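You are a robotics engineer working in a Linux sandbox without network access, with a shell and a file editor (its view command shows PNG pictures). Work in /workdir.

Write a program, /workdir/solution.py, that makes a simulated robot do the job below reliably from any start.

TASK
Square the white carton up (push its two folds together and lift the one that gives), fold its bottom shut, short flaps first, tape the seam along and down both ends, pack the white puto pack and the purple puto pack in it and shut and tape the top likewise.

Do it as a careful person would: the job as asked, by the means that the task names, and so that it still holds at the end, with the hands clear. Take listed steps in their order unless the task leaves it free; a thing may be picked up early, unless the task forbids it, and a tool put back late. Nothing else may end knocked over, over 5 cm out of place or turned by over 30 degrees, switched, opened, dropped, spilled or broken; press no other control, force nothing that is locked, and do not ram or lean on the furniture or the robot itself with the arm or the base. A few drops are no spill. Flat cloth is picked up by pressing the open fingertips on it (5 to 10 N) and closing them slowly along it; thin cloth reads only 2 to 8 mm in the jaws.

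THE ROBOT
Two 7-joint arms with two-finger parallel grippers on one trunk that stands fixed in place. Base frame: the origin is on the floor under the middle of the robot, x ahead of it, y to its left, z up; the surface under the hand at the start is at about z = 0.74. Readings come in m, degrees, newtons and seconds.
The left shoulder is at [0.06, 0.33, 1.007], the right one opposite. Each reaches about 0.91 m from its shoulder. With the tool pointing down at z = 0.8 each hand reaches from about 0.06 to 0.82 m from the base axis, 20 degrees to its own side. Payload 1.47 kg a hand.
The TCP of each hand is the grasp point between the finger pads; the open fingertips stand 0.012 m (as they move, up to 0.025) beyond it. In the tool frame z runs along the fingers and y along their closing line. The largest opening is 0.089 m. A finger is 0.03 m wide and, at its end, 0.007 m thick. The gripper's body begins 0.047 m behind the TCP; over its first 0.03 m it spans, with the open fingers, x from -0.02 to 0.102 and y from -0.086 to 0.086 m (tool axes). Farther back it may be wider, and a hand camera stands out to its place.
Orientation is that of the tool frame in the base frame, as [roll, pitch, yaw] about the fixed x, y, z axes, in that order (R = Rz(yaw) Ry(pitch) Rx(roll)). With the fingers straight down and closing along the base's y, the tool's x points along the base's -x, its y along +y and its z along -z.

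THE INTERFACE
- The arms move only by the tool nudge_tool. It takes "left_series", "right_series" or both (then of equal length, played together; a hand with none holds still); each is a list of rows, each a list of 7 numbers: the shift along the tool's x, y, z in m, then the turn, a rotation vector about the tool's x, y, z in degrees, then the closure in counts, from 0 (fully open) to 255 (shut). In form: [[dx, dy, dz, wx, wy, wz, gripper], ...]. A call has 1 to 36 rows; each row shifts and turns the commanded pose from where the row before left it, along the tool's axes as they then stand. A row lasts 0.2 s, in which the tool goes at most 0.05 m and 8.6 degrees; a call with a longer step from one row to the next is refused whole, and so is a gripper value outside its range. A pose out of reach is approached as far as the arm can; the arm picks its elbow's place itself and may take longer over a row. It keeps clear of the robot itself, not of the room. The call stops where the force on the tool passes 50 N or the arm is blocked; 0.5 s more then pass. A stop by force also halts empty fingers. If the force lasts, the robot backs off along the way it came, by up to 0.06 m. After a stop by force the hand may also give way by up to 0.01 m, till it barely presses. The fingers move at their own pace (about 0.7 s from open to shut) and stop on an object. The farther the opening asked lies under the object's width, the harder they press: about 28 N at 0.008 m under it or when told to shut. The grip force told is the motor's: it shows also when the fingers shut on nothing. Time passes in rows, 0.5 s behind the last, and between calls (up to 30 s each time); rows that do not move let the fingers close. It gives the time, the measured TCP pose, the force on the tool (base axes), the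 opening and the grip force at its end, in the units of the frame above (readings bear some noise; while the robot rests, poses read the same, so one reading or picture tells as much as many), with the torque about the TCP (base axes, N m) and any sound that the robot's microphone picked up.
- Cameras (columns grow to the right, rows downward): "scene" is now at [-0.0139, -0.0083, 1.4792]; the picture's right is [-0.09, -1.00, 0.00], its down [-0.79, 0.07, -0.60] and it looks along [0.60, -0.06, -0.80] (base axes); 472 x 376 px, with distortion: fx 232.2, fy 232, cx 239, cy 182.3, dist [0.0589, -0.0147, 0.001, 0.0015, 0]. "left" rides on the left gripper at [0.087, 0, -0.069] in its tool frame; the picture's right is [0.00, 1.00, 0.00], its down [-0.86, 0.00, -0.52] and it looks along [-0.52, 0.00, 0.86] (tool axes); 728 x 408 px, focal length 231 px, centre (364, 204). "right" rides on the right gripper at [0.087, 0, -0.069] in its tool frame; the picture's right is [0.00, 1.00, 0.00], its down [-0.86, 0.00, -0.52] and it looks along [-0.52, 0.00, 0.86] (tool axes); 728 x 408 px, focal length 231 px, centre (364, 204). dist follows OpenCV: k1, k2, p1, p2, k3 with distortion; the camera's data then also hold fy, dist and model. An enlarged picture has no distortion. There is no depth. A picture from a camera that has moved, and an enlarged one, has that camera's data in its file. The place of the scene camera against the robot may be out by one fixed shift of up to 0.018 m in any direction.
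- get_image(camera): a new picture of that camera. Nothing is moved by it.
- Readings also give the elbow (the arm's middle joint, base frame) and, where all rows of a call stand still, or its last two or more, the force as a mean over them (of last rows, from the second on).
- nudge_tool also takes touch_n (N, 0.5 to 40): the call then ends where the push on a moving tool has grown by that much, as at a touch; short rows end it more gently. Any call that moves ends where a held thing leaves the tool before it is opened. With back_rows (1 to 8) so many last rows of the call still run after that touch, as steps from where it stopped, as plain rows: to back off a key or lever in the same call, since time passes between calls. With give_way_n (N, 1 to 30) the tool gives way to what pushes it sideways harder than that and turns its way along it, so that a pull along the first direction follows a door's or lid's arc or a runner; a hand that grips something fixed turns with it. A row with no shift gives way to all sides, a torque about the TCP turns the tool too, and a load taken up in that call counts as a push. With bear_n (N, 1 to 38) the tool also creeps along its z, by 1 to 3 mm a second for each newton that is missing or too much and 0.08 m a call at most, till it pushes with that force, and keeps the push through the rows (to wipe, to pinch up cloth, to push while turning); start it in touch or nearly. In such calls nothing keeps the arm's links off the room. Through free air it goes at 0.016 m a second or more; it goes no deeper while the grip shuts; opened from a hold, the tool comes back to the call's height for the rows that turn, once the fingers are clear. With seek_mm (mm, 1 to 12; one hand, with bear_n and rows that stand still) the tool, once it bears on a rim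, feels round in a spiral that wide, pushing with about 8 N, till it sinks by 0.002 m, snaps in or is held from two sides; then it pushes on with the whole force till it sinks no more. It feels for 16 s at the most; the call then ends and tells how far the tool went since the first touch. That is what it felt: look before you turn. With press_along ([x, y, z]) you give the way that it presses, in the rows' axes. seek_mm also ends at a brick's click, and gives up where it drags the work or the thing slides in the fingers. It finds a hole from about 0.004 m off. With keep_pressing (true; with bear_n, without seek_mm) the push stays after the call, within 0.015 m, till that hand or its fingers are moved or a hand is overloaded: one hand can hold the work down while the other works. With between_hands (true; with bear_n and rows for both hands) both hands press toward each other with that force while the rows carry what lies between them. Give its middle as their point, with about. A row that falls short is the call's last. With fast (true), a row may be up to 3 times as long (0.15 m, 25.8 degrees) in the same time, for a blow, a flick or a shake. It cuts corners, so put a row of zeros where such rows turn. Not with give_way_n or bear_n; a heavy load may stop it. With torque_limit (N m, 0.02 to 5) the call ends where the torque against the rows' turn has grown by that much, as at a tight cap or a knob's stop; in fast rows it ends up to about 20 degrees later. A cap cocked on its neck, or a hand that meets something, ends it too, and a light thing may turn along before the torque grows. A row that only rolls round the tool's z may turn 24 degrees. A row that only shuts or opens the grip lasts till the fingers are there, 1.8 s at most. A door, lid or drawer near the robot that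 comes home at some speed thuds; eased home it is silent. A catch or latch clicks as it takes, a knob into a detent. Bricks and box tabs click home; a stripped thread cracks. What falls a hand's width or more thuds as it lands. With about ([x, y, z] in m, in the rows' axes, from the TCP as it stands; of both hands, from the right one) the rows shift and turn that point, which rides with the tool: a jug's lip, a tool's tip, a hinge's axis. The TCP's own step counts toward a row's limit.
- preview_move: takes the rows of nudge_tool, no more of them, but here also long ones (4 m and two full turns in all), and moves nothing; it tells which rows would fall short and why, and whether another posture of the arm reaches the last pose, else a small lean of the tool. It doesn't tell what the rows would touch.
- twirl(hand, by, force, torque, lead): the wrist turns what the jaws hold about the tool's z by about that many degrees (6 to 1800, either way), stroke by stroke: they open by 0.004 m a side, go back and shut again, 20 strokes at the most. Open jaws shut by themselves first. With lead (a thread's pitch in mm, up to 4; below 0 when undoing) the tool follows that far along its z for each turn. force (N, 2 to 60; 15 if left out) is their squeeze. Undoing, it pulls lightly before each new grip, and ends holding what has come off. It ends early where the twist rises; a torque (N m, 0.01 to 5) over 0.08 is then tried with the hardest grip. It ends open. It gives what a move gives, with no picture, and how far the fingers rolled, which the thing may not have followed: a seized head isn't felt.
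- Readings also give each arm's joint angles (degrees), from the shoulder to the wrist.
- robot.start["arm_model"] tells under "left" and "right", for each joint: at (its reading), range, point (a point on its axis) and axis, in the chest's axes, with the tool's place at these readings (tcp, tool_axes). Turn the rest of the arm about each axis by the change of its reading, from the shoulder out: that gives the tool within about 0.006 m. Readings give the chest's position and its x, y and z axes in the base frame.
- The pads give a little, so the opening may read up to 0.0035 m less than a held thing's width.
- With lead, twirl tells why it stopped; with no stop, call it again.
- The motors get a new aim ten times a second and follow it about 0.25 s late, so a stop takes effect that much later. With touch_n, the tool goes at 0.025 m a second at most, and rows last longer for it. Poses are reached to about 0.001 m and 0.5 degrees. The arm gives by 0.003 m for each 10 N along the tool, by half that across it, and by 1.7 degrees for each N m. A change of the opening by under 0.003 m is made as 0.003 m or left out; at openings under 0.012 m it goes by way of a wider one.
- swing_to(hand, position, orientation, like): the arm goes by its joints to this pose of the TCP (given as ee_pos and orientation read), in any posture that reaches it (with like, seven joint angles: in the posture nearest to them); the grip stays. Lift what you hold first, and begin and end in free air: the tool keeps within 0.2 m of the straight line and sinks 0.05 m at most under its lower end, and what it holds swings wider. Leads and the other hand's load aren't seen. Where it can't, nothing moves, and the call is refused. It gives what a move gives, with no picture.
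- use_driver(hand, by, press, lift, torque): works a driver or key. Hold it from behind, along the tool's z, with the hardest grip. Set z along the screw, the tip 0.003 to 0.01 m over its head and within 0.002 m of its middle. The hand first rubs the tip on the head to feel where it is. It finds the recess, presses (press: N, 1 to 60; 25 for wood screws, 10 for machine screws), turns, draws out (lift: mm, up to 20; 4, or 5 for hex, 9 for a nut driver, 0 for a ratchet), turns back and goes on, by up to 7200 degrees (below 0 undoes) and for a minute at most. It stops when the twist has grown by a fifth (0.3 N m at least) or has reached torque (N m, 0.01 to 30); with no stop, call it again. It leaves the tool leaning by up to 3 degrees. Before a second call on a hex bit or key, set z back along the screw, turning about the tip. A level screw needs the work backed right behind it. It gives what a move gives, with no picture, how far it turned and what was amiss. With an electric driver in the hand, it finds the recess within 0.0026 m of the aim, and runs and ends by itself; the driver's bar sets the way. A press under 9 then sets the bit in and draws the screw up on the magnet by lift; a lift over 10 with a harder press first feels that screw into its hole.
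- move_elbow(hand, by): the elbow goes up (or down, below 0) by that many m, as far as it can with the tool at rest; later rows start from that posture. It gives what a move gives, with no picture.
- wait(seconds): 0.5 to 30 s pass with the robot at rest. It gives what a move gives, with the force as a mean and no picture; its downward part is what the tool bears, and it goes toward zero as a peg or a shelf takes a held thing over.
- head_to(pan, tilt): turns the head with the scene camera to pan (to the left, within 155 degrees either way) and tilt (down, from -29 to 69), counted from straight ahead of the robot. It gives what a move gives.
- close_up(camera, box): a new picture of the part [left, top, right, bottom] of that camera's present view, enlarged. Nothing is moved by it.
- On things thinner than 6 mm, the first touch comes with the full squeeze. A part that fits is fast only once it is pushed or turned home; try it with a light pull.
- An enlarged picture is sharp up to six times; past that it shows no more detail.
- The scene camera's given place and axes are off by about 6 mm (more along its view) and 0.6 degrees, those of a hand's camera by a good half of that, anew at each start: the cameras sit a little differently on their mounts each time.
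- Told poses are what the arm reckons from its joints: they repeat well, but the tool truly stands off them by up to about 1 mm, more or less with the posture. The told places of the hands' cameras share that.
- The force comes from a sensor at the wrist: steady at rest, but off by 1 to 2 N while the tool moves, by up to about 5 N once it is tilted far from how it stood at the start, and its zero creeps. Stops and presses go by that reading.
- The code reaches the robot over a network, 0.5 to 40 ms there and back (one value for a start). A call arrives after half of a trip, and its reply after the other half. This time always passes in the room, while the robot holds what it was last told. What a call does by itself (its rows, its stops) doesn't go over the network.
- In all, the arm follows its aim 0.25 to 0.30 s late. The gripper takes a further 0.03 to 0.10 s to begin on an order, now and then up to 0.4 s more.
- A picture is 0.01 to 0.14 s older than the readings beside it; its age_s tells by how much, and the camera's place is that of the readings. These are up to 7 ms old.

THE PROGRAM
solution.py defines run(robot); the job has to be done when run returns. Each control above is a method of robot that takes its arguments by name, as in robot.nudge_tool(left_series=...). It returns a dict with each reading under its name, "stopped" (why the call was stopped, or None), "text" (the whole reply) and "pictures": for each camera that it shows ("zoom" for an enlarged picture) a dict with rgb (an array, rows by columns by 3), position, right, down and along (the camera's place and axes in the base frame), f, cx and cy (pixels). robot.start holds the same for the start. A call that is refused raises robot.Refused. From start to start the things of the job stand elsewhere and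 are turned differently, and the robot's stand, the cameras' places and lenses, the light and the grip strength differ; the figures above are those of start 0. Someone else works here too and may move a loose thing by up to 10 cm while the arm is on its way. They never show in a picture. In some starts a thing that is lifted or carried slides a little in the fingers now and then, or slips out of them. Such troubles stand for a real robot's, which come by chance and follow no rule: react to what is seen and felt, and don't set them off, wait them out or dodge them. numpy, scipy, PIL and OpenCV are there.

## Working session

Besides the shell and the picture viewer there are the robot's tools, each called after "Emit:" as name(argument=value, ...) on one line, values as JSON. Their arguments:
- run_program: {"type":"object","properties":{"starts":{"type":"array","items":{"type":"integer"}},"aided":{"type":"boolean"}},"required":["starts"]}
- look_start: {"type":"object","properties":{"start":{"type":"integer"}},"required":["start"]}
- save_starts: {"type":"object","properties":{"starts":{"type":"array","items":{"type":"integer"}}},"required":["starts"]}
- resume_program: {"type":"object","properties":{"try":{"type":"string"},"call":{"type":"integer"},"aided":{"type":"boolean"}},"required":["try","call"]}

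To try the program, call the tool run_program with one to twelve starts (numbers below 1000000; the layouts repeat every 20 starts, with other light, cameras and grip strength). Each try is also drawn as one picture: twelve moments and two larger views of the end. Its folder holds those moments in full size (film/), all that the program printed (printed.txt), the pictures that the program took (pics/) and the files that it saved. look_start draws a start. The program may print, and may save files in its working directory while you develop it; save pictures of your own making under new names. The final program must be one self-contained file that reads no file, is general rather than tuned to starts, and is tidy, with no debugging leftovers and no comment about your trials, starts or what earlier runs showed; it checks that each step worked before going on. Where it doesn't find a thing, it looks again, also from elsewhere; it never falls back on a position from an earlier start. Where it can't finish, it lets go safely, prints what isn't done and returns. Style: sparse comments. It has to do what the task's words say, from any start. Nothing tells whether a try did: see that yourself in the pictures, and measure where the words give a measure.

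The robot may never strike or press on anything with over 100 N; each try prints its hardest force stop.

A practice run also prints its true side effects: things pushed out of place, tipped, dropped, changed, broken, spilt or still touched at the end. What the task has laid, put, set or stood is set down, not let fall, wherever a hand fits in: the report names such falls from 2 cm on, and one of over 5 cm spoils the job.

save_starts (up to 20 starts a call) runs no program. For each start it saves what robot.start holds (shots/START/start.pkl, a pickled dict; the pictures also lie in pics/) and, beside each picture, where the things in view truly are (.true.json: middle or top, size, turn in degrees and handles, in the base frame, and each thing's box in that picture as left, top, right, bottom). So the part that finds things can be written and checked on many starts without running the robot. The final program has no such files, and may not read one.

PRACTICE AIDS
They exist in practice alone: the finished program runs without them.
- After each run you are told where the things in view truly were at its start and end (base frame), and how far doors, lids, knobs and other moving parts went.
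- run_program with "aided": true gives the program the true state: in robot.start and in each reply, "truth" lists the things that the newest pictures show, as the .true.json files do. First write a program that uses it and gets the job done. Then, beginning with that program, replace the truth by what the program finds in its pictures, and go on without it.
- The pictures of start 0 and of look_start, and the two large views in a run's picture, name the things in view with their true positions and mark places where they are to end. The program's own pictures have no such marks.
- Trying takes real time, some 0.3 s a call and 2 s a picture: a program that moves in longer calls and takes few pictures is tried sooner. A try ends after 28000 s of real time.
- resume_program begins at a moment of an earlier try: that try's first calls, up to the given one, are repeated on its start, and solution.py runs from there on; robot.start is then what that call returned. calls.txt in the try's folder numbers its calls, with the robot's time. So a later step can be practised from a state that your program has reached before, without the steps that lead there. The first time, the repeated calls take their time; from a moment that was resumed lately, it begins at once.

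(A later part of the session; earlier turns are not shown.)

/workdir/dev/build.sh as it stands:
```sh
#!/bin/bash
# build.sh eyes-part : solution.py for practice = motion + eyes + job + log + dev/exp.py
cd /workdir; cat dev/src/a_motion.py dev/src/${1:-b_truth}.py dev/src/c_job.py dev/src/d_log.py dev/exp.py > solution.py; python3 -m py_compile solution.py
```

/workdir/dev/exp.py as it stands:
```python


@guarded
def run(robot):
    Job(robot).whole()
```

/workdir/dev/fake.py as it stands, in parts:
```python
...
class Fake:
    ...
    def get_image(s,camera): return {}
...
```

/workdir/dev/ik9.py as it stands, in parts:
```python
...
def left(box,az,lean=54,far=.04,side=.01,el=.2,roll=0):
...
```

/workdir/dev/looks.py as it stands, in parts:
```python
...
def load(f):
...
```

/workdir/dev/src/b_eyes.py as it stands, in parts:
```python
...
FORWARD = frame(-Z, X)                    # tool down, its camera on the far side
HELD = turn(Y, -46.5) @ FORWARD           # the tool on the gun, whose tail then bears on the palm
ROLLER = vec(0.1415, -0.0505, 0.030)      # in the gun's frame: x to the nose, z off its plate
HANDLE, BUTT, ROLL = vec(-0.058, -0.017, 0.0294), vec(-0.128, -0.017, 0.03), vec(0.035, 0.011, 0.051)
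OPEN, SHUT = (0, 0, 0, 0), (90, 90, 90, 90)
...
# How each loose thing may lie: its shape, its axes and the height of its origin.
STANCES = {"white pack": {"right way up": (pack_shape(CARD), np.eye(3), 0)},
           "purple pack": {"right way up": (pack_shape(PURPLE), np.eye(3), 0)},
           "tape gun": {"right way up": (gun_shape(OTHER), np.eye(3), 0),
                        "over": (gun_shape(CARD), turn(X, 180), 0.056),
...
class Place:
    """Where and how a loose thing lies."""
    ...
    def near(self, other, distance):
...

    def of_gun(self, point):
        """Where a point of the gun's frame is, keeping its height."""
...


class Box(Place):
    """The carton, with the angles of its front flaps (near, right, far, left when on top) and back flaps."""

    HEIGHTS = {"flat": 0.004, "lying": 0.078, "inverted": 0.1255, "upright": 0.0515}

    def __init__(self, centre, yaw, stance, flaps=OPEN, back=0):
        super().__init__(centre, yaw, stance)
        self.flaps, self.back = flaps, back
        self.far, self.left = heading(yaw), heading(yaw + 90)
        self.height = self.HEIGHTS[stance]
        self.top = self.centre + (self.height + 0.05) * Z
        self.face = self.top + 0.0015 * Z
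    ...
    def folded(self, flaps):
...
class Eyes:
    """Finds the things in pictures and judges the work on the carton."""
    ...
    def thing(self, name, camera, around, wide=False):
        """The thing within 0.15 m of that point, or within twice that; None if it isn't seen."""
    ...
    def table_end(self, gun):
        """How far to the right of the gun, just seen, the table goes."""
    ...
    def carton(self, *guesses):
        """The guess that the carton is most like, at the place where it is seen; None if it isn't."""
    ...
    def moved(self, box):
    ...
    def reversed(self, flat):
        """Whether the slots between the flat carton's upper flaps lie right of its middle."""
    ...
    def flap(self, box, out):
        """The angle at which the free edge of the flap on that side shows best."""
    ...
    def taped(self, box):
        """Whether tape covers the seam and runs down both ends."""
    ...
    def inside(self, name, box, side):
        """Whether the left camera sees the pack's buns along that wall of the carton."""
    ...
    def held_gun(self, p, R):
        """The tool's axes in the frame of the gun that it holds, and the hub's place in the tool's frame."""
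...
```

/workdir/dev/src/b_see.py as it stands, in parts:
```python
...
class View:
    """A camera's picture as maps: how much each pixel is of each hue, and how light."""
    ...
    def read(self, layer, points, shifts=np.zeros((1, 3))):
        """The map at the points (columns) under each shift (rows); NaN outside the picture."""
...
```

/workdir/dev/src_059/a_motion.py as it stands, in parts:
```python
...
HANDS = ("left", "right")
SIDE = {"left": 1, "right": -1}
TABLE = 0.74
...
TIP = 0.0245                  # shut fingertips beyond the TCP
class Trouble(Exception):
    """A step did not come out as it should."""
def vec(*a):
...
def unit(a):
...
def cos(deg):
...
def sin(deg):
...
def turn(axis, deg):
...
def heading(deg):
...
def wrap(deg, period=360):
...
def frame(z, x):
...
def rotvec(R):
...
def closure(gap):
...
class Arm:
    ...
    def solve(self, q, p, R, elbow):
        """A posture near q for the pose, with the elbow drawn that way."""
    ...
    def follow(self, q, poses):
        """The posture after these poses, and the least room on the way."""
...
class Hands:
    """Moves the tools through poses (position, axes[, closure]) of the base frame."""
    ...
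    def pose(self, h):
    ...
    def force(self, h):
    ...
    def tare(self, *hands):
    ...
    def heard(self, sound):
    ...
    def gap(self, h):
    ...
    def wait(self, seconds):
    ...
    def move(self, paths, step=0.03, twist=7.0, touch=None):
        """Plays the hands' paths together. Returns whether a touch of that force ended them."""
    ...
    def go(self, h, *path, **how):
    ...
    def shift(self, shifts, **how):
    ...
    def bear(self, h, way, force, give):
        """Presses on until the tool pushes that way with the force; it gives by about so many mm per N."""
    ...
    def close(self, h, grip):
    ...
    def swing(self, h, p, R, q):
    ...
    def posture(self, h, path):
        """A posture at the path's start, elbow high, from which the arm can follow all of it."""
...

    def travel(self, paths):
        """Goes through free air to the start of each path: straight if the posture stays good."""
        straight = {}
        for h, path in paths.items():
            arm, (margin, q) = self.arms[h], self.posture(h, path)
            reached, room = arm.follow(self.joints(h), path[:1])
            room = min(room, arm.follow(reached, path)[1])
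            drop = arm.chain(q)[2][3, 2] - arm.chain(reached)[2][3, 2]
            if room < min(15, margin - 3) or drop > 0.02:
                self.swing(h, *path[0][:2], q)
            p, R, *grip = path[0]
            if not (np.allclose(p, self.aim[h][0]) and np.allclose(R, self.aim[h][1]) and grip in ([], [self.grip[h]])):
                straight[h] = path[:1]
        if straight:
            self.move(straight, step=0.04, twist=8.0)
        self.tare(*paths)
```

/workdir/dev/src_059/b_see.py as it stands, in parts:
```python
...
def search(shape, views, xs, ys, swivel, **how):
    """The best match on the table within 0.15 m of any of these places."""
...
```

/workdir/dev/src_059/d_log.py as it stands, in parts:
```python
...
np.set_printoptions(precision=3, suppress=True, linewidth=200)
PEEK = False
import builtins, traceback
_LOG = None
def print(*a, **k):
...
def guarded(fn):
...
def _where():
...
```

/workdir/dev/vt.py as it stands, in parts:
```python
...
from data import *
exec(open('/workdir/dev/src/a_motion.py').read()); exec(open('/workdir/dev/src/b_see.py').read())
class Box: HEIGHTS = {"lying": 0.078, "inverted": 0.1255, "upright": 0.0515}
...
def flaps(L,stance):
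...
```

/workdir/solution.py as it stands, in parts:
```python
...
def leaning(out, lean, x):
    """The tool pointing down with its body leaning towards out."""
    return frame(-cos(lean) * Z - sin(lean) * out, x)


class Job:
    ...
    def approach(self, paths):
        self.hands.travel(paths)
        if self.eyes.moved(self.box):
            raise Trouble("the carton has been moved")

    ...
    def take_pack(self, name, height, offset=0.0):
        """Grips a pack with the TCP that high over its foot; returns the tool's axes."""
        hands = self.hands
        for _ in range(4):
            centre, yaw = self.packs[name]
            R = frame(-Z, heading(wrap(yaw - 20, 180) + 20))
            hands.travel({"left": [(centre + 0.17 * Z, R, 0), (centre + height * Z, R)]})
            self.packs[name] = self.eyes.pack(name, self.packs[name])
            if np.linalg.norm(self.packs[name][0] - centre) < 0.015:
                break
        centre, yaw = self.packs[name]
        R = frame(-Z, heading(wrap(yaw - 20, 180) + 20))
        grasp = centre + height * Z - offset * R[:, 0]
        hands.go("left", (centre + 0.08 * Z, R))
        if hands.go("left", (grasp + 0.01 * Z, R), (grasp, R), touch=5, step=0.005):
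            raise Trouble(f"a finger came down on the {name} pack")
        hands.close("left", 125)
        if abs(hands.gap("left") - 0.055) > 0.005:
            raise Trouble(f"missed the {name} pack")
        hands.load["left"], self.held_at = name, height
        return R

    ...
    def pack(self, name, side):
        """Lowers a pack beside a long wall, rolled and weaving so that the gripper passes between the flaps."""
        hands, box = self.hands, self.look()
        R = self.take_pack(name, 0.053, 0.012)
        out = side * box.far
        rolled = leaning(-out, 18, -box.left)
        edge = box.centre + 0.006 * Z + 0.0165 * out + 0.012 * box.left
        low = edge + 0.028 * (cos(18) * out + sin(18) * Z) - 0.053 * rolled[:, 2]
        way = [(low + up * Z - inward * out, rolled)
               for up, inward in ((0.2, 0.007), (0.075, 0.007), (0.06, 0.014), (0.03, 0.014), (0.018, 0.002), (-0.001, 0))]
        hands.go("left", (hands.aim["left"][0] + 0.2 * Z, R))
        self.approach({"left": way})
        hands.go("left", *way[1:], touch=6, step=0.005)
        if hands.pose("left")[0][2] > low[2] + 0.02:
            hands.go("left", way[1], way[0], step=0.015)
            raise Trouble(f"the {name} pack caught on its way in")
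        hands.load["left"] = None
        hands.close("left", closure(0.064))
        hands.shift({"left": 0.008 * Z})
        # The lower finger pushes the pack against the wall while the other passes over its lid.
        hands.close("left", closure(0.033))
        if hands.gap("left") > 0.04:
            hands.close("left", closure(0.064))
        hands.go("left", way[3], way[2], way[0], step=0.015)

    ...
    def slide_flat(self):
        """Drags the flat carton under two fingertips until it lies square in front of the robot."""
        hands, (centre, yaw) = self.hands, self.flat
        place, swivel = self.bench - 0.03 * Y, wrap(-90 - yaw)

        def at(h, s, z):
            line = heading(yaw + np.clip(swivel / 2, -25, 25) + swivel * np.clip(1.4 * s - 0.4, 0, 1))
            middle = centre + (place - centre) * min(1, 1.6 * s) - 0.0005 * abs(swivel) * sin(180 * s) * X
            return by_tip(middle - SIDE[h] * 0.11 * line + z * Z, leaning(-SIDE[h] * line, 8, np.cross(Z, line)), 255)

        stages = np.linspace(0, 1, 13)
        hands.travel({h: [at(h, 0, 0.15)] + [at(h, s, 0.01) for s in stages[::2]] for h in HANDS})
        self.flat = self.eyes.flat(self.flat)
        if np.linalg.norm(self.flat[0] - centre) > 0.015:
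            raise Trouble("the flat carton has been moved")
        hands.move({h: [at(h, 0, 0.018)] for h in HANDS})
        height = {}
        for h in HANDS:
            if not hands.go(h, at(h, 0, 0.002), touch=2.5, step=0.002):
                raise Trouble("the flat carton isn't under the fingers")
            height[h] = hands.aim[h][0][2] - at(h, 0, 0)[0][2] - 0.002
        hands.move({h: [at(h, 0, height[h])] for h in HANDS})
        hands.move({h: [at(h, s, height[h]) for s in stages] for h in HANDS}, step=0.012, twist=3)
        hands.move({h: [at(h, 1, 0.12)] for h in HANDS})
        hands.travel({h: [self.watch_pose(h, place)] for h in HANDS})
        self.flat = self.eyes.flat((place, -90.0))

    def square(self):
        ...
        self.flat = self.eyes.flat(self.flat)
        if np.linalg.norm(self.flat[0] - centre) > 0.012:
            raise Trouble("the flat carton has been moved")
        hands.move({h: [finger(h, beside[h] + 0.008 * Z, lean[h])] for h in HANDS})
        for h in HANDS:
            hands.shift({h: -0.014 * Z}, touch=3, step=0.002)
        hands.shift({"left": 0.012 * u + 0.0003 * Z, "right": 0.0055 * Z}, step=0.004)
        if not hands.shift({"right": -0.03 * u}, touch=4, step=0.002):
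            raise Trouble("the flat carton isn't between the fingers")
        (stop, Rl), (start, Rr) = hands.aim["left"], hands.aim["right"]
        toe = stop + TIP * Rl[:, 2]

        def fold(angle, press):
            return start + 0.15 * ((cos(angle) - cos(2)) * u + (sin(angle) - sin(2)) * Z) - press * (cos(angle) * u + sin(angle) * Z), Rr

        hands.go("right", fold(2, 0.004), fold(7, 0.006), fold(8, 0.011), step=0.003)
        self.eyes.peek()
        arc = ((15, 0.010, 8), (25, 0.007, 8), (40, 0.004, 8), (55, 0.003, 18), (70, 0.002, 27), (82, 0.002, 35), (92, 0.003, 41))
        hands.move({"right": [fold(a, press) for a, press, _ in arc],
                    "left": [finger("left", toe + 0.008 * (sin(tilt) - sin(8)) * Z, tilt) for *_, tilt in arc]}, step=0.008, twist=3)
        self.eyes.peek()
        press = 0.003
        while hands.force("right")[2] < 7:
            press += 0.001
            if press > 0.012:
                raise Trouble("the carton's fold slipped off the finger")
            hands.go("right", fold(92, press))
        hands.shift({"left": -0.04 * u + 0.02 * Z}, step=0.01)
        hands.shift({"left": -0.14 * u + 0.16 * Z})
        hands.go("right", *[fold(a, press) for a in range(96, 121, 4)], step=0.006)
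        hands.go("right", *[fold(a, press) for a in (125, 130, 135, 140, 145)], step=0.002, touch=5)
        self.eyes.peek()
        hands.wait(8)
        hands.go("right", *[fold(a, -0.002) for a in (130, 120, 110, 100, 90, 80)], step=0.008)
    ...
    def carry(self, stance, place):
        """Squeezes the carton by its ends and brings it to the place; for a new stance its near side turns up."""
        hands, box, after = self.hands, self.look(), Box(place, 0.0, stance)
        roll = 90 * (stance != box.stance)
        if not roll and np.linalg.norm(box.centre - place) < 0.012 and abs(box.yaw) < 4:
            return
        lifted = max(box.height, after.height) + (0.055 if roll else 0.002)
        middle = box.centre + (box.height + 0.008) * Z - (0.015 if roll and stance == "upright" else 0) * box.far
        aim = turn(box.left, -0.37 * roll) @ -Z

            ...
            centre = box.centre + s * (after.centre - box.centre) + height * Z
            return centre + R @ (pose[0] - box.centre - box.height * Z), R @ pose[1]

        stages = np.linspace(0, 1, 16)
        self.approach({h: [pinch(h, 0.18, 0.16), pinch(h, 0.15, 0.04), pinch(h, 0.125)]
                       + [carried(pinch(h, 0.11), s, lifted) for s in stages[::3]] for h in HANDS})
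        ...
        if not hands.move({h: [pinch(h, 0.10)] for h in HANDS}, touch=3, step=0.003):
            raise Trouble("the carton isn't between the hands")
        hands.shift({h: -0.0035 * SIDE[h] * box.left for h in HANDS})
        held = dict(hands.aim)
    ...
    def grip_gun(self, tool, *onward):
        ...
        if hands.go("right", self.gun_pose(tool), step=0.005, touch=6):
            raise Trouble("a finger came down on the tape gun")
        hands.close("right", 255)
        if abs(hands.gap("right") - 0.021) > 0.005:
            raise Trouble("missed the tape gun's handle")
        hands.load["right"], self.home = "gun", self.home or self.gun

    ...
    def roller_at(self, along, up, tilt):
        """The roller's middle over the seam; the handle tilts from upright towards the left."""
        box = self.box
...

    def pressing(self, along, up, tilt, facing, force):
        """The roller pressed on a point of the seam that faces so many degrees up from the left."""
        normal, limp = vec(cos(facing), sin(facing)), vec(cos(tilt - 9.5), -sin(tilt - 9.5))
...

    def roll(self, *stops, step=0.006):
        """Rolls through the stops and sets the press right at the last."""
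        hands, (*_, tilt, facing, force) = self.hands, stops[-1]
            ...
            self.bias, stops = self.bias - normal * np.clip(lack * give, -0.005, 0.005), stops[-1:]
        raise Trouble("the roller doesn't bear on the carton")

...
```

```bash
cd /workdir/dev && cat > src/c_job.py <<'EOF'


# ---- the job

PACKS, GUN = ("white pack", "purple pack"), "tape gun"
END, TAIL = 0.113, 0.051                  # half the seam, and the tape's length down each end
WALL, TOP = 6.0, 7.0                      # the roller's press in N
TAPING_POSTURE, BRACING_POSTURE = (46, -54, -28, 140, -38, 48, -156), (-22, 100, 100, 85, -50, 72, -68)


def by_tip(point, R, *grip, tip=TIP):
    return (point - tip * R[:, 2], R, *grip)


def leaning(out, lean, x):
    """The tool pointing down with its body leaning towards out."""
    return frame(-cos(lean) * Z - sin(lean) * out, x)


class Job:
    def __init__(self, robot):
        self.hands, self.eyes = Hands(robot), Eyes(robot)
        self.places = {}
        self.box = self.intended = self.hold = None
        self.wall = -0.6

    # ---- looking

    def overhead(self, at):
        return vec(min(at[0], 0.66) - 0.04, max(at[1], self.wall + 0.12), TABLE + 0.32), turn(Y, -31) @ FORWARD, 0

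    def make_way(self, h, at):
        """Takes the other hand out of the way of a hand that is to go there."""
        other = HANDS[h == "left"]
        if SIDE[other] * (self.hands.aim[other][0][1] - at[1]) < 0.28:
            self.hands.travel({other: [self.overhead(vec(0.48, at[1] + 0.36 * SIDE[other]))]})

    def find(self, name):
        """Looks down on the thing: where it was last seen, then from one place after another."""
        stations = [vec(0.48, y, TABLE) for y in ((-0.45, -0.15, 0.15) if name == GUN else (0.2, 0.5, -0.1))]
        for at in ([self.places[name].centre] if name in self.places else []) + stations:
            for _ in range(2):
                h = HANDS[int(at[1] < (-0.02 if name == GUN else -0.12))]
                self.make_way(h, at)
                self.hands.travel({h: [self.overhead(at)]})
                seen = self.eyes.thing(name, h, at, wide=True)
                if not seen or name != GUN or np.linalg.norm(seen.centre - at) < 0.08:
                    break
                at = seen.centre
            if seen:
                self.places[name] = seen
                return seen
        raise Trouble(f"the {name} is nowhere to be seen")

    def look(self):
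        """Finds the carton with a hand camera at each end: as it was meant to become, or else as it was."""
        guesses = [box for box in (self.intended, self.box) if box]
        for back in (0, 0, 0.06):
            x, y, _ = guesses[0].centre
            self.hands.travel({h: [(vec(x - back, np.clip(y, -0.16, 0.05) + 0.26 * SIDE[h], 1.08 + back),
                                    leaning(SIDE[h] * Y, 15, SIDE[h] * Y), 0)] for h in HANDS})
            seen = self.eyes.carton(*guesses)
            if seen and seen.near(guesses[0], 0.05):
                break
            guesses = [seen] if seen else [self.eyes.search(box) for box in guesses]
        if not seen:
            raise Trouble("the carton is nowhere to be seen")
        self.box, self.intended = seen, None
        return seen

    def approach(self, paths):
        self.hands.travel(paths)
        if self.eyes.moved(self.box):
            raise Trouble("the carton has been moved")

    def survey(self):
        hands = self.hands
        hands.shift({h: (1.08 - hands.aim[h][0][2]) * Z for h in HANDS})
        hands.travel({"left": [self.overhead(vec(0.48, 0.2))], "right": [self.overhead(vec(0.48, -0.45))]})
        self.box = self.eyes.search(Box(vec(0, 0), 0, "flat"))
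        for name in PACKS:
            self.find(name)
        self.home = self.find(GUN)
        self.wall = self.eyes.table_end(self.home)
        flat = self.look()
        if self.eyes.reversed(flat):
            self.box = flat.at(flat.centre, wrap(flat.yaw + 180))
        self.spot = vec(np.clip(flat.centre[0] - 0.02, 0.41, 0.50), -0.16, TABLE)
        self.bench = vec(min(self.spot[0], 0.48), -0.09, TABLE)
        x, y, _ = self.home.centre
        self.stand = Place(vec(np.clip(x, 0.49, 0.56), max(min(y, -0.5), self.wall + 0.16)), 5.0)

    # ---- the packs

    def take_pack(self, name, height, offset=0.0):
        """Grips a pack with the TCP that high over its foot."""
        hands, level = self.hands, 0.17

        def grasp(z):
            R = frame(-Z, heading(wrap(self.places[name].yaw - 20, 180) + 20))
            return self.places[name].centre + z * Z - offset * R[:, 0], R, 0

        for _ in range(8):
            expected = self.places[name]
            self.make_way("left", expected.centre)
            hands.travel({"left": [grasp(level), grasp(height)]})
            seen = self.eyes.thing(name, "left", expected.centre)
            still = seen and seen.near(expected, 0.015)
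            if still and level < 0.17:
                break
            level = 0.1 if still else 0.17
            if not seen:
                hands.shift({"left": 0.15 * Z})
            self.places[name] = seen or self.find(name)
        else:
            raise Trouble(f"the {name} isn't seen clearly")
        hands.go("left", grasp(0.075))
        if hands.go("left", grasp(height), touch=4, step=0.004):
            raise Trouble(f"a finger came down on the {name}")
        hands.close("left", 125)
        if abs(hands.gap("left") - 0.055) > 0.005:
            raise Trouble(f"missed the {name}")
        hands.load["left"], self.held_at = name, height

    def set_pack(self, to):
        """Sets the pack down there, or further left if something is in the way."""
        hands, name = self.hands, self.hands.load["left"]
        for place in (to, to + 0.07 * Y, to + 0.14 * Y):
            p, R = hands.aim["left"]
            high = max(p[2], TABLE + self.held_at + 0.07)
            hands.go("left", (vec(*p[:2], high), R), (vec(*place[:2], high), FORWARD), (place + (self.held_at + 0.06) * Z, FORWARD))
            hands.go("left", (place + (self.held_at - 0.004) * Z, FORWARD), touch=2.5, step=0.005)
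            if hands.pose("left")[0][2] < TABLE + self.held_at + 0.025:
                break
        hands.load["left"], self.places[name] = None, Place(place, 0.0)
        hands.close("left", 0)
        hands.shift({"left": 0.14 * Z})

    def park(self, name, y):
        self.take_pack(name, 0.031)
        self.set_pack(vec(self.bench[0] - 0.03, y, TABLE))

    def pack(self, name, side):
        """Lowers a pack beside a long wall, rolled and weaving so that the gripper passes between the flaps."""
        hands, box = self.hands, self.box
        self.take_pack(name, 0.053, 0.012)
        out = side * box.far
        rolled = leaning(-out, 18, -box.left)
        edge = box.centre + 0.006 * Z + 0.0165 * out + 0.012 * box.left
        low = edge + 0.028 * (cos(18) * out + sin(18) * Z) - 0.053 * rolled[:, 2]
        way = [(low + up * Z - inward * out, rolled)
               for up, inward in ((0.2, 0.007), (0.075, 0.007), (0.06, 0.014), (0.03, 0.014), (0.018, 0.002), (-0.001, 0))]
        hands.shift({"left": 0.2 * Z})
        self.approach({"left": way})
        hands.go("left", *way[1:], touch=6, step=0.005)
        if hands.pose("left")[0][2] > low[2] + 0.02:
            hands.go("left", *[pose for pose in way[::-1] if pose[0][2] > hands.aim["left"][0][2]], step=0.015)
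            raise Trouble(f"the {name} caught on its way in")
        hands.load["left"] = None
        hands.close("left", closure(0.064))
        hands.shift({"left": 0.008 * Z})
        # The lower finger pushes the pack against the wall while the other passes over its lid.
        hands.close("left", closure(0.033))
        if hands.gap("left") > 0.04:
            hands.close("left", closure(0.064))
        hands.go("left", way[3], way[2], way[0], step=0.015)
        hands.go("left", (box.centre + 0.27 * Z + 0.03 * box.left, leaning(box.left, 20, -box.left), 0))
        if not self.eyes.inside(name, box, side):
            raise Trouble(f"the {name} isn't seen in the carton")
        self.look()

    # ---- squaring

    def slide_flat(self):
        """Drags the flat carton under two fingertips until it lies square in front of the robot."""
        hands, place = self.hands, self.bench - 0.03 * Y
        stages = np.linspace(0, 1, 13)

        def at(h, s, z):
            line = heading(90 + np.clip(swivel / 2, -25, 25) + swivel * (np.clip(1.4 * s - 0.4, 0, 1) - 1))
            middle = flat.centre + (place - flat.centre) * min(1, 1.6 * s) - 0.0005 * abs(swivel) * sin(180 * s) * X
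            return by_tip(middle + SIDE[h] * 0.11 * line + z * Z, leaning(SIDE[h] * line, 8, np.cross(line, Z)), 255)

        for _ in range(5):
            flat = self.box
            if np.linalg.norm(flat.centre - place) < 0.02 and abs(flat.yaw) < 6:
                return
            swivel = np.clip(-flat.yaw, -80, 80)
            self.approach({h: [at(h, 0, 0.15)] + [at(h, s, 0.01) for s in stages[::2]] for h in HANDS})
            hands.move({h: [at(h, 0, 0.018)] for h in HANDS})
            height = {}
            for h in HANDS:
                if not hands.go(h, at(h, 0, 0.002), touch=2.5, step=0.002):
                    raise Trouble("the flat carton isn't under the fingers")
                height[h] = hands.aim[h][0][2] - at(h, 0, 0)[0][2] - 0.002
            hands.move({h: [at(h, 0, height[h])] for h in HANDS})
            hands.move({h: [at(h, s, height[h]) for s in stages] for h in HANDS}, step=0.012, twist=3)
            hands.move({h: [at(h, 1, 0.12)] for h in HANDS})
            self.box = flat.at(place, flat.yaw + swivel)
            self.look()
        raise Trouble("the flat carton doesn't follow the fingers")

    def square(self):
        """Pushes the folds together, lifts the right one and leads it past upright, since the card springs back."""
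        if self.box.stance != "flat":
            return
        self.slide_flat()
        hands, flat = self.hands, self.box
        u = -flat.left

        def finger(h, point, lean):
            return by_tip(point, leaning(-SIDE[h] * u, lean, flat.far), 255)

        lean = {"left": 8, "right": 10}
        beside = {h: flat.centre - SIDE[h] * 0.206 * u for h in HANDS}
        self.approach({h: [finger(h, beside[h] + z * Z, lean[h]) for z in (0.12, 0)] for h in HANDS})
        hands.move({h: [finger(h, beside[h] + 0.011 * Z, lean[h])] for h in HANDS})
        for h in HANDS:
            hands.shift({h: -0.017 * Z}, touch=3, step=0.002)
        hands.shift({"left": 0.012 * u + 0.0003 * Z, "right": 0.0055 * Z}, step=0.004)
        if not hands.shift({"right": -0.04 * u}, touch=4, step=0.002):
            raise Trouble("the flat carton isn't between the fingers")
        (stop, left_axes), (start, right_axes) = hands.aim["left"], hands.aim["right"]
        toe = stop + TIP * left_axes[:, 2]

        def fold(angle, press):
            return start + (0.15 - press) * (cos(angle) * u + sin(angle) * Z) - 0.15 * (cos(2) * u + sin(2) * Z), right_axes

        self.intended = Box(flat.centre - 0.075 * u, flat.yaw, "lying")
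        hands.go("right", fold(2, 0.004), fold(7, 0.006), fold(8, 0.011), step=0.003)
        arc = ((15, 0.010, 8), (25, 0.007, 8), (40, 0.004, 8), (55, 0.003, 18), (70, 0.002, 27), (82, 0.002, 35), (92, 0.003, 41))
        hands.move({"right": [fold(a, press) for a, press, _ in arc],
                    "left": [finger("left", toe + 0.008 * (sin(tilt) - sin(8)) * Z, tilt) for *_, tilt in arc]}, step=0.008, twist=3)
        press = 0.003
        while hands.force("right")[2] < 7:
            press += 0.001
            if press > 0.012:
                raise Trouble("the carton's fold slipped off the finger")
            hands.go("right", fold(92, press))
        hands.shift({"left": -0.04 * u + 0.02 * Z}, step=0.01)
        hands.shift({"left": -0.14 * u + 0.16 * Z})
        hands.go("right", *[fold(a, press) for a in range(96, 121, 4)], step=0.006)
        hands.go("right", *[fold(a, press) for a in (125, 130, 135, 140, 145)], step=0.002, touch=5)
        hands.wait(8)
        hands.go("right", *[fold(a, -0.002) for a in (130, 120, 110, 100, 90, 80)], step=0.008)
        hands.shift({"right": 0.03 * u + 0.08 * Z})
        if self.look().stance == "flat":
            raise Trouble("the carton fell flat again")

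    # ---- turning over

    def carry(self, stance, place):
        """Squeezes the carton by its ends and brings it to the place; for a new stance its near side turns up."""
        hands, box = self.hands, self.box
        roll = 90 * (stance != box.stance)
        after = Box(place, 0.0, stance, OPEN, max(box.back, box.flaps[0])) if roll else box.at(place, 0.0)
        if not roll and box.near(after, 0.012) and abs(box.yaw) < 4:
            return
        lifted = max(box.height, after.height) + (0.055 if roll else 0.002)
        middle = box.centre + (box.height + 0.008) * Z - (0.015 if roll and stance == "upright" else 0) * box.far
        aim = turn(box.left, -0.37 * roll) @ -Z

        def pinch(h, half, up=0.0):
            out = SIDE[h] * box.left
            R = frame(cos(42) * aim - sin(42) * out, out)
            return middle + half * out + up * Z - R @ vec(-0.014, 0, 0.0238), R, 110

        def carried(pose, s, height):
            R = turn(Z, -box.yaw * s) @ turn(box.left, roll * s)
            centre = box.centre + s * (after.centre - box.centre) + height * Z
            return centre + R @ (pose[0] - box.centre - box.height * Z), R @ pose[1]

        stages = np.linspace(0, 1, 16)
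        self.approach({h: [pinch(h, 0.18, 0.16), pinch(h, 0.15, 0.04), pinch(h, 0.125)]
                       + [carried(pinch(h, 0.11), s, lifted) for s in stages[::3]] for h in HANDS})
        hands.move({h: [pinch(h, 0.15, 0.04), pinch(h, 0.135)] for h in HANDS})
        # A push of this size only builds up once the carton has slid against the other hand.
        if not hands.move({h: [pinch(h, 0.10)] for h in HANDS}, touch=3, step=0.003):
            raise Trouble("the carton isn't between the hands")
        hands.shift({h: -0.0035 * SIDE[h] * box.left for h in HANDS})
        held, self.intended = dict(hands.aim), after
        over = min(lifted, after.height + 0.012)
        hands.move({h: [carried(held[h], s, lifted) for s in stages] + [carried(held[h], 1, over)] for h in HANDS},
                   step=0.02, twist=6.1)
        hands.move({h: [carried(held[h], 1, after.height - (0.012 if roll else 0))] for h in HANDS}, touch=2, step=0.002)
        hands.shift({h: 0.012 * SIDE[h] * after.left for h in HANDS}, step=0.004)
        hands.shift({h: 0.04 * SIDE[h] * after.left + 0.14 * Z for h in HANDS})
        seen = self.look()
        if seen.stance != stance or not seen.near(after, 0.03):
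            raise Trouble("the carton slipped from the hands")
        if roll and seen.near(after, 0.012):
            # The hands know better where they have set it than the cameras do.
            self.eyes.bias += seen.centre - after.centre
            self.box = seen.at(after.centre, seen.yaw)

    # ---- flaps

    def check_folded(self, flaps, *sides):
        self.box = self.box.folded(flaps)
        box = self.look()
        if min(self.eyes.flap(box, heading(box.yaw + side)) for side in sides) < 40:
            raise Trouble("a flap still stands up")

    def fold_short(self):
        self.carry(self.box.stance, self.bench)
        hands, box = self.hands, self.box

        def finger(h, angle, clear=0.0, reach=0.048):
            out = SIDE[h] * box.left
            R = leaning(out, 15, out)
            normal, along = cos(angle) * out + sin(angle) * Z, cos(angle) * Z - sin(angle) * out
            hinge = box.top + 0.1115 * out - 0.003 * Z
            return by_tip(hinge + reach * along + normal * (0.0015 + clear + 0.016 * abs(R[:, 0] @ normal)), R, 255)

        self.approach({h: [finger(h, 0, 0.03, 0.11), finger(h, 120)] for h in HANDS})
        hands.move({h: [finger(h, 0, 0.025)] for h in HANDS})
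        hands.move({h: [finger(h, a) for a in range(0, 121, 10)] for h in HANDS}, step=0.008)
        hands.wait(8)
        hands.move({h: [finger(h, a) for a in (105, 90, 75, 60)] for h in HANDS}, step=0.01)
        hands.shift({h: 0.1 * Z + 0.03 * SIDE[h] * box.left for h in HANDS})
        self.check_folded((0, 65, 0, 65), 90, -90)

    def on_edge(self, out, angle, press, lean, aside=0.0):
        """The shut fingertips bearing on a long flap's free edge, which folds it without sliding the carton."""
        box = self.box
        R = leaning(out, lean, -box.far)
        edge = box.top + 0.0765 * out + 0.0755 * (cos(angle) * Z - sin(angle) * out)
        return by_tip(edge + aside * out + press * R[:, 2], R, 255)

    def fold_near(self):
        """The left hand holds both short flaps down until the near long flap has passed over their edges."""
        hands, box = self.hands, self.box
        R = leaning(box.far, 10, box.far)
        hold = lambda z, aside=0.0: by_tip(box.top + 0.028 * box.far + aside * box.left + z * Z, R, 0, tip=0.0123)
        edge = lambda angle, press: self.on_edge(-box.far, angle, press, 25)
        self.approach({"left": [hold(0.12, 0.2), hold(0.055), hold(0)], "right": [edge(0, -0.05), edge(88, 0)]})
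        hands.move({"left": [hold(0.055, 0.08), hold(0.05)], "right": [edge(0, -0.03), edge(0, -0.012)]})
        hands.go("left", hold(-0.011), step=0.01)
        hands.go("right", edge(0, 0.003), step=0.004)
        hands.go("right", *[edge(a, 0.003) for a in range(5, 31, 5)], step=0.004)
        hands.go("left", hold(0.055), hold(0.06, 0.1), hold(0.12, 0.24))
        hands.go("right", *[edge(a, 0.003) for a in (36, 42, 50, 60, 70, 80)], step=0.007)
        self.let_rise(edge)
        self.check_folded((47, 87, 0, 87), 180)

    def fold_far(self):
        hands, box = self.hands, self.box
        edge = lambda angle, press: self.on_edge(box.far, angle, press, 3, 0.004)
        self.approach({"right": [edge(0, -0.05), edge(88, 0)]})
        hands.go("right", edge(0, -0.012))
        hands.go("right", edge(0, 0.003), step=0.004)
        hands.go("right", *[edge(a, 0.003) for a in range(5, 86, 8)], step=0.006)
        self.let_rise(edge)
        self.check_folded((47, 87, 47, 87), 0)

    def let_rise(self, edge):
        self.hands.wait(4)
        self.hands.go("right", *[edge(a, -0.002) for a in (70, 55, 40)], step=0.012)
        self.hands.shift({"right": 0.09 * Z})

    # ---- handling the tape gun

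    @staticmethod
    def on_gun(place, point, axes, up=0.0):
        return place.of_gun(point) + up * Z, turn(Z, place.yaw) @ axes

    def grip_gun(self, h, p, R):
        hands = self.hands
        hands.go(h, (p + 0.05 * Z, R, 130))
        if hands.go(h, (p, R), step=0.005, touch=5) and hands.aim[h][0][2] > p[2] + 0.004:
            raise Trouble("a finger came down on the tape gun")
        hands.close(h, 255)
        if abs(hands.gap(h) - 0.021) > 0.005:
            raise Trouble("missed the tape gun's handle")
        hands.load[h] = GUN

    def leave_gun(self, h, place):
        hands = self.hands
        hands.load[h], self.hold, self.places[GUN] = None, None, place
        hands.close(h, 130)
        hands.shift({h: -0.05 * hands.aim[h][1][:, 2] + 0.01 * Z}, step=0.015)
        hands.shift({h: 0.22 * Z})

    def slide_gun(self, h, gun, place):
        grasp, end = self.on_gun(gun, HANDLE, FORWARD), self.on_gun(place, HANDLE, FORWARD, 0.001)
        self.hands.travel({h: [(*self.on_gun(gun, HANDLE, FORWARD, 0.25), 130), grasp, end]})
        self.grip_gun(h, *grasp)
        self.hands.go(h, end, step=0.012, twist=3)
        self.leave_gun(h, place)

    def drag_gun(self, h, gun, way):
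        """Draws the gun along with the fingertips pressed on its roll."""
        hands, R = self.hands, leaning(unit(way), 15, unit(way))
        tip = lambda z, s=0: by_tip(vec(*gun.of_gun(ROLL)[:2], TABLE + z) + s * way, R, 255)
        hands.travel({h: [tip(0.3), tip(0.05), tip(0.05, 1)]})
        if not hands.go(h, tip(0.035), touch=4, step=0.005):
            raise Trouble("the tape gun isn't under the fingers")
        hands.bear(h, -Z, 9, 0.5)
        hands.shift({h: way}, step=0.005, touch=20)
        hands.shift({h: (TABLE + 0.32 - hands.aim[h][0][2]) * Z})
        self.places[GUN] = Place(gun.centre + way, gun.yaw)

    def upend_gun(self, h, gun, place):
        """Lets the gun hang from its butt, turns it and lays it down nose first on its plate."""
        hands, over, length = self.hands, gun.stance == "over", 0.284
        butt, ahead = gun.of_gun(BUTT), heading(place.yaw)
        nose = place.of_gun(BUTT) * (1, 1, 0) + length * ahead + TABLE * Z
        high = TABLE + 0.34 + (self.box.height + 0.11) * ((butt[1] - self.box.centre[1]) * (nose[1] - self.box.centre[1]) < 0)
        above, landing = vec(nose[0] - 0.2, nose[1], high), nose - 0.13 * ahead + 0.31 * Z
        tilt = -60 * over

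        def path(spin, side):
            axes = lambda s, t: turn(Z, gun.yaw + s * spin) @ turn(Y, -t) @ turn(Z, side) @ FORWARD
            lay = lambda a: (nose + length * (cos(a) * Z - sin(a) * ahead), axes(1, tilt * min(1, (84 - a) / 50)))
            hang = [(vec(*butt[:2], high), axes(0, 0)), *[(above, axes(s, -30)) for s in np.linspace(0, 1, 7)],
                    (vec(*landing[:2], high), axes(1, tilt)), (landing, axes(1, tilt))]
            return [(butt + 0.25 * Z, axes(0, 0), 130), (butt, axes(0, 0)), *hang, lay(45), lay(84)], lay

        spin = wrap(place.yaw + 180 * over - gun.yaw)
        poses, lay = hands.easiest(h, [path(s, side) for side in (0, 180) for s in (spin, spin - np.copysign(360, spin))])
        hands.travel({h: poses})
        self.grip_gun(h, *poses[1])
        hands.go(h, *poses[2:-2], step=0.02, twist=5)
        if not hands.shift({h: -0.13 * Z}, touch=1.5, step=0.003):
            raise Trouble("the tape gun's nose finds no table")
        p = hands.aim[h][0]
        angle = np.degrees(np.arccos(min((p[2] - TABLE) / length, 0.97)))
        nose += p - lay(angle)[0] + (lay(angle)[0][2] - p[2]) * Z
        hands.go(h, *[lay(a) for a in np.linspace(angle, 80, 8)], step=0.012)
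        hands.go(h, lay(84), touch=5, step=0.003)
        self.leave_gun(h, place)

    def free_spot(self, point):
        """The nearest place, on the same side of the carton, where a hand has room to come down."""
        x, y, middle = np.clip(point[0], self.spot[0] - 0.2, self.spot[0] + 0.16), point[1], self.box.centre[1]
        if self.box.stance != "flat":
            y = min(y, middle - 0.21) if y < middle else max(y, middle + 0.21)
        return vec(x, max(y, self.wall + 0.1), point[2])

    def place_gun(self, goal, tolerance=0.025):
        """Brings the gun to lie there on its plate, from wherever and however it lies."""
        for _ in range(12):
            gun, h, place = self.find(GUN), "right", goal
            upright = gun.stance == "right way up"
            there = lambda: upright and gun.near(place, tolerance) and abs(wrap(gun.yaw - place.yaw)) < 12
            if there():
                return
            beyond = gun.centre[1] > self.box.centre[1]
            if beyond:
                # Left of the carton, the left hand first lays it within reach of the right one.
                h, place = "left", Place(vec(0.48, self.box.centre[1] + 0.25), 0)
                if there():
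                    h, place = "right", goal
            slides = upright and abs(wrap(gun.yaw - place.yaw)) < 75 and beyond == (h == "left")
            grip = gun.of_gun(HANDLE if slides else BUTT)
            way = self.free_spot(grip) - grip
            self.make_way(h, grip)
            if gun.stance == "on edge":
                across = heading(gun.yaw + 90)
                self.drag_gun(h, gun, np.copysign(0.08, across @ (place.centre - gun.centre)) * across)
            elif gun.score < 0.25:
                self.drag_gun(h, gun, 0.08 * unit(place.centre - gun.centre))
            elif np.linalg.norm(way) > 0.015:
                self.drag_gun(h, gun, unit(way) * min(np.linalg.norm(way) + 0.02, 0.12))
            elif slides:
                self.slide_gun(h, gun, place)
            else:
                self.upend_gun(h, gun, place)
        raise Trouble("the tape gun won't lie as it should")

    def spin_path(self, place):
        """From the table to the carton's right end: half a turn of the tool tips the gun's nose down."""
        (p0, R0), (p1, R1) = self.on_gun(place, *self.hold), self.roller_at(-END - 0.04, 0.02 - TAIL, -2)
        lean = rotvec(R0.T @ R1 @ turn(Z, 180))
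        return [(p0 + (p1 - p0) * vec(s, s ** 3, (1 - cos(180 * s)) / 2) + min(0.05, 0.1 * (1 - s)) * Z,
                 R0 @ Rotation.from_rotvec(s * lean).as_matrix() @ turn(Z, -180 * s)) for s in np.linspace(0, 1, 13)]

    def reach_for_gun(self):
        """Brings the right hand over the gun in the posture from which it can tape."""
        hands, arm, self.hold = self.hands, self.hands.arms["right"], (HANDLE, HELD)
        back = self.spin_path(self.places[GUN])[::-1] + [self.on_gun(self.places[GUN], HANDLE, HELD, 0.22)]
        q = arm.solve(np.radians(TAPING_POSTURE), *back[0], 0 * Z)
        if q is None:
            raise Trouble("the carton is out of the right arm's reach")
        hands.swing("right", *back[-1], arm.follow(q, back)[0])

    def take_gun(self):
        hands, gun = self.hands, self.places[GUN]
        self.grip_gun("right", *self.on_gun(gun, HANDLE, HELD))
        axes, hub = self.eyes.held_gun(*hands.pose("right"))
        self.hub_error = hub - axes.T @ (ROLL - HANDLE)
        if np.linalg.norm(self.hub_error) > 0.025:
            self.leave_gun("right", gun)
            raise Trouble("the tape gun's handle is gripped in the wrong place")
        hands.go("right", *self.spin_path(gun), step=0.025, twist=8.2)
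        if not self.regard_hold():
            raise Trouble("the tape gun has slid in the fingers")

    def regard_hold(self):
        """Measures how the gun now sits in the fingers; returns whether that is good enough to tape."""
        axes, hub = self.eyes.held_gun(*self.hands.pose("right"))
        self.hold = ROLL - axes @ (hub - self.hub_error), axes
        return np.linalg.norm(self.hold[0] - HANDLE) < 0.015 and np.linalg.norm(rotvec(axes @ HELD.T)) < np.radians(10)

    def put_gun(self):
        hands = self.hands
        hands.go("right", self.roller_at(-END - 0.04, 0.04, -2))
        self.regard_hold()
        hands.go("right", *self.spin_path(self.stand)[::-1], self.on_gun(self.stand, *self.hold, 0.025), step=0.025, twist=8.2)
        hands.go("right", self.on_gun(self.stand, *self.hold, -0.004), touch=3, step=0.004)
        self.leave_gun("right", self.stand)

    # ---- taping

    def roller_at(self, along, up, tilt):
        """The roller's middle over the seam; the handle tilts from upright towards the left."""
        box, (grip, axes) = self.box, self.hold
        G = frame(-box.far, -sin(tilt) * box.left - cos(tilt) * Z)
        return box.face + along * box.left + up * Z + self.bias - G @ (ROLLER - grip), G @ axes

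    def pressing(self, along, up, tilt, facing, force):
        """The roller pressed on a point of the seam that faces so many degrees up from the left."""
        normal, limp = vec(cos(facing), sin(facing)), vec(cos(tilt - 9.5), -sin(tilt - 9.5))
        give = force * (0.0005 * normal + 0.0012 * limp * (limp @ normal))
        return self.roller_at(*(vec(along, up) + 0.012 * normal - give), tilt)

    def roll(self, *stops, step=0.006):
        """Rolls through the stops and sets the press right at the last."""
        hands, (*_, tilt, facing, force) = self.hands, stops[-1]
        normal = cos(facing) * self.box.left + sin(facing) * Z
        give = 0.0005 + 0.0012 * cos(facing + tilt - 9.5) ** 2
        for _ in range(8):
            hands.go("right", *[self.pressing(*stop) for stop in stops], step=step, twist=4)
            lack = force - hands.force("right") @ normal
            if abs(lack) < 1.2:
                return
            self.bias, stops = self.bias - normal * np.clip(lack * give, -0.005, 0.005), stops[-1:]
        raise Trouble("the roller doesn't bear on the carton")

    def tape_first_end(self):
        """The left hand holds the long flaps shut while the tape goes up the right end and onto them."""
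        hands, box = self.hands, self.box
        R = leaning(box.left, 11, box.left)
        hold = lambda z: by_tip(box.face + 0.03 * box.left + z * Z, R, 82, tip=0.021)
        self.bias = np.zeros(3)
        self.reach_for_gun()
        self.approach({"left": [hold(0.12), hold(0)]})
        hands.go("left", hold(0.06))
        hands.go("left", hold(0), step=0.01)
        hands.bear("left", -Z, 13, 0.6)
        self.take_gun()
        hands.go("right", self.roller_at(-END - 0.03, -TAIL, -2))
        hands.tare("right")
        self.roll((-END, -TAIL, -2, 180, WALL), step=0.004)
        self.roll((-END, -0.03, -2, 180, WALL))
        self.roll((-END, -0.008, -2, 180, WALL))
        corner = [(-END + 0.001, 0, -2, facing, WALL) for facing in (180, 150, 120, 90)]
        self.roll(*corner, (-END + 0.009, 0, -2, 90, TOP), step=0.003)
        self.roll((-0.08, 0, -2, 90, TOP))
        self.roll((-0.055, 0, -2, 90, TOP))
        hands.shift({"left": 0.07 * Z + 0.03 * box.left})

    def tape_second_end(self):
        """Tapes along the seam and, with the left hand bracing the carton from behind, down the left end."""
        hands, box = self.hands, self.box
        out = heading(box.yaw + 55)
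        R = leaning(out, 60, -out)
        hold = lambda z: by_tip(box.face + 0.045 * box.far + 0.035 * box.left + (z + 0.014) * Z, R, 255)
        aside = hold(0.07)[0] + 0.02 * box.far + 0.06 * box.left, R, 255
        ready = vec(aside[0][0], 0.18, 1.1), R, 255
        arm = hands.arms["left"]
        q = arm.solve(np.radians(BRACING_POSTURE), *hold(0)[:2], Y - 0.2 * Z)
        if q is None:
            raise Trouble("the carton is out of the left arm's reach")
        hands.go("left", (ready[0] - 0.05 * X, hands.aim["left"][1], 255))
        hands.swing("left", *ready[:2], arm.follow(q, [aside, ready])[0])
        for along, tilt in ((-0.025, 9), (0.005, 20), (0.035, 30), (0.065, 40), (0.095, 50)):
            self.roll((along, 0, tilt, 90, TOP), step=0.012)
        hands.go("left", aside, hold(0.03), hold(0.008))
        hands.tare("left")
        hands.bear("left", -Z, 13, 0.7)
        self.roll((END - 0.003, 0, 50, 90, TOP))
        hands.go("right", self.roller_at(END + 0.018, 0.011, 50), step=0.005)
        # The wall's rim would jam the roller, so the tape is dabbed on past it.
        for up in (-0.003, -0.011, -0.02):
            hands.go("right", self.roller_at(END + 0.018, up, 50), step=0.005)
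            self.roll((END, up, 50, 0, WALL), step=0.004)
            if up > -0.02:
                hands.go("right", self.roller_at(END + 0.018, up, 50), step=0.005)
        self.roll((END, -0.036, 50, 0, WALL))
        self.roll((END, -TAIL, 50, 0, WALL))
        # Raising the handle brings the blade onto the tape.
        for tilt, back in ((42, 0), (38, 0.002), (34, 0.005), (30, 0.008)):
            hands.go("right", self.pressing(END + back, -TAIL, tilt, 0, WALL), twist=3)
            if hands.heard("snap"):
                break
        hands.go("right", self.roller_at(END + 0.035, -TAIL, 36), step=0.006)
        hands.go("left", hold(0.03), aside, ready)
        hands.go("right", self.roller_at(END + 0.04, 0.04, 32), self.roller_at(0, 0.04, 10))

    def tape(self):
        if self.eyes.taped(self.box):
            self.box = self.box.folded(SHUT)
            return
        self.place_gun(self.stand)
        self.carry(self.box.stance, self.spot)
        self.tape_first_end()
        self.tape_second_end()
        self.intended = self.box.folded(SHUT)
        self.put_gun()
        if not self.eyes.taped(self.look()):
            raise Trouble("the tape doesn't cover the seam and both ends")

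    # ---- the whole of it

    def free_hand(self, h):
        """Lifts the hand clear, after putting down what it still holds."""
        hands = self.hands
        if abs(hands.gap(h) - (0.021 if hands.load[h] == GUN else 0.055)) > 0.005:
            hands.load[h] = None
        if hands.load[h] in PACKS:
            self.set_pack(self.places[hands.load[h]].centre)
        elif hands.load[h] and self.hold:
            self.bias = np.zeros(3)
            hands.shift({h: 0.003 * np.clip(hands.force(h), -8, 8)}, step=0.006)
            hands.shift({h: max(0, self.roller_at(0, 0.05, 0)[0][2] - hands.aim[h][0][2]) * Z}, step=0.015)
            self.put_gun()
        elif hands.load[h]:
            hands.shift({h: (TABLE + 0.03 - hands.aim[h][0][2]) * Z}, touch=8, step=0.005)
            self.leave_gun(h, self.places[GUN])
        elif hands.aim[h][0][2] < TABLE + 0.32:
            hands.shift({h: -0.03 * hands.aim[h][1][:, 2]}, step=0.01)
            hands.shift({h: max(0, TABLE + 0.33 - hands.aim[h][0][2]) * Z})

    def back_off(self):
        for h in HANDS * 2:
            try:
                self.free_hand(h)
            except Trouble as why:
                print(f"backing off: {why}")
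        self.hold = self.hold if self.hands.load["right"] else None

    def attempt(self, name, step, *how):
        for tries in range(1, 7):
            try:
                if tries > 1 and step != self.survey:
                    self.look()
                return step(*how)
            except Trouble as why:
                print(f"{name}: {why}")
                self.back_off()
        raise Trouble(f"gave up after {tries} tries")

    def steps(self):
        yield "find the things", self.survey
        yield "lay the tape gun ready", self.place_gun, self.stand
        for name, y in zip(sorted(PACKS, key=lambda n: -self.places[n].centre[1]), (0.48, 0.34)):
            yield f"set the {name} aside", self.park, name, y
        yield "square the carton", self.square
        yield "turn it bottom up", self.carry, "inverted", self.bench
        yield from self.shutting("bottom")
        yield "turn it on its side", self.carry, "lying", self.bench
        yield "stand it upright", self.carry, "upright", self.bench
        for name, side in zip(PACKS, (1, -1)):
            yield f"pack the {name}", self.pack, name, side
        yield from self.shutting("top")
        yield "put the tape gun back", self.place_gun, self.home, 0.02

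    def shutting(self, end):
        yield f"fold the short {end} flaps", self.fold_short
        yield f"fold the near {end} flap", self.fold_near
        yield f"fold the far {end} flap", self.fold_far
        yield f"tape the {end}", self.tape
        if end == "bottom":
            yield "lay the tape gun aside", self.place_gun, self.stand


def run(robot):
    job = Job(robot)
    for name, step, *how in job.steps():
        try:
            job.attempt(name, step, *how)
        except Trouble as why:
            print(f"Not done: {name} ({why}), nor the steps after it.")
            return
    print("The carton is squared, packed, shut and taped.")
EOF
python3 - <<'EOF'
s=open('/workdir/dev/src/a_motion.py').read()
s=s.replace('''    def travel(self, paths):
''','''    def easiest(self, h, plans):
        """Of plans that each begin with a path, the first that the arm follows with ease, or else the best."""
        best = 0, None
        for plan in plans:
            try:
                best = max(best, (self.posture(h, plan[0])[0], plan), key=lambda pair: pair[0])
            except Trouble:
                continue
            if best[0] > 10:
                break
        if best[1] is None:
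            raise Trouble(f"out of the {h} arm's reach")
        return best[1]

    def travel(self, paths):
''')
open('/workdir/dev/src/a_motion.py','w').write(s)
s=open('/workdir/dev/src/d_log.py').read()
s=s.replace("PEEK = False\n","")
s+='''

# vision logging: every view is saved with the truth, where there is one
import pickle
_T, _N = {}, [0]
def _view(self, camera):
    r = self.robot.get_image(camera=camera); p = dict(r['pictures'][camera]); fresh = set()
    for t in r.get('truth') or []: _T[t['name']] = t; fresh.add(t['name'])
    _N[0] += 1; q = dict(p); q['rgb'] = cv2.imencode('.png', np.asarray(p['rgb']))[1]
    pickle.dump(dict(where=_where(), by=inspect.stack(0)[1].function, camera=camera, pics={camera: q}, truth=dict(_T), fresh=fresh, shift=self.scene_shift), open(f'view{_N[0]:03d}.pkl', 'wb'))
    return View(p, self.scene_shift * (camera == "scene"))
Eyes.view = _view
def _box_truth(stance):
    P = lambda n: vec(*_T['white carton ' + n]['centre'])
    if stance == 'flat':
        a, b = P('left wall'), P('back wall'); u = unit((b - a) * [1, 1, 0]); return a + .111 * u, np.degrees(np.arctan2(u[1], u[0])) + 90
    a, b = P('left wall'), P('right wall'); d = a - b
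    return (a + b) / 2, wrap(np.degrees(np.arctan2(d[1], d[0])) - 90, 180)
def _told(name):
    fn = getattr(Eyes, name)
    def w(self, *a, **k):
        r = fn(self, *a, **k); o = r
        try:
            if isinstance(r, Box):
                o = f"{r.stance} {r.centre[:2]} {r.yaw:.1f}"
                c, y = _box_truth(r.stance); o += f" err{((r.centre - c)[:2] * 1000).round()} {wrap(r.yaw - y):.1f}"
            elif isinstance(r, Place):
                o = f"{a[0]} {r.stance.split()[0]} {r.centre[:2]} {r.yaw:.0f} s={r.score:.2f}"
                t = _T['red tape gun' if a[0] == GUN else a[0].replace(' ', ' puto ')]
                o += f" err{((r.centre - t['centre'])[:2] * 1000).round()} {wrap(r.yaw - t['yaw'], 180):.0f} t{t.get('tilt')}"
            elif name == 'held_gun':
                o = f"pitch {np.degrees(rotvec(r[0] @ HELD.T)[1]):.1f} grip {((ROLL - r[0] @ r[1] - HANDLE) * 1000).round()}"
        except KeyError: pass
        if name != 'moved' or r: print(f'   V{_N[0]} {name}', o)
        return r
    setattr(Eyes, name, w)
for _n in 'thing table_end search carton moved reversed flap taped inside held_gun'.split(): _told(_n)
'''
open('/workdir/dev/src/d_log.py','w').write(s)
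open('/workdir/dev/exp_whole.py','w').write('\n\nrun = guarded(run)\n')
open('/workdir/dev/build.sh','w').write('''#!/bin/bash
# build.sh: solution.py for practice (with logging and dev/exp.py); build.sh final: without them
cd /workdir; S=dev/src; cat $S/a_motion.py $S/b_see.py $S/b_eyes.py $S/c_job.py > solution.py
[ "$1" = final ] || cat $S/d_log.py dev/exp.py >> solution.py; python3 -m py_compile solution.py
''')
EOF
cp exp_whole.py exp.py; ./build.sh; wc -l ../solution.py
```

```text
1391 ../solution.py
```

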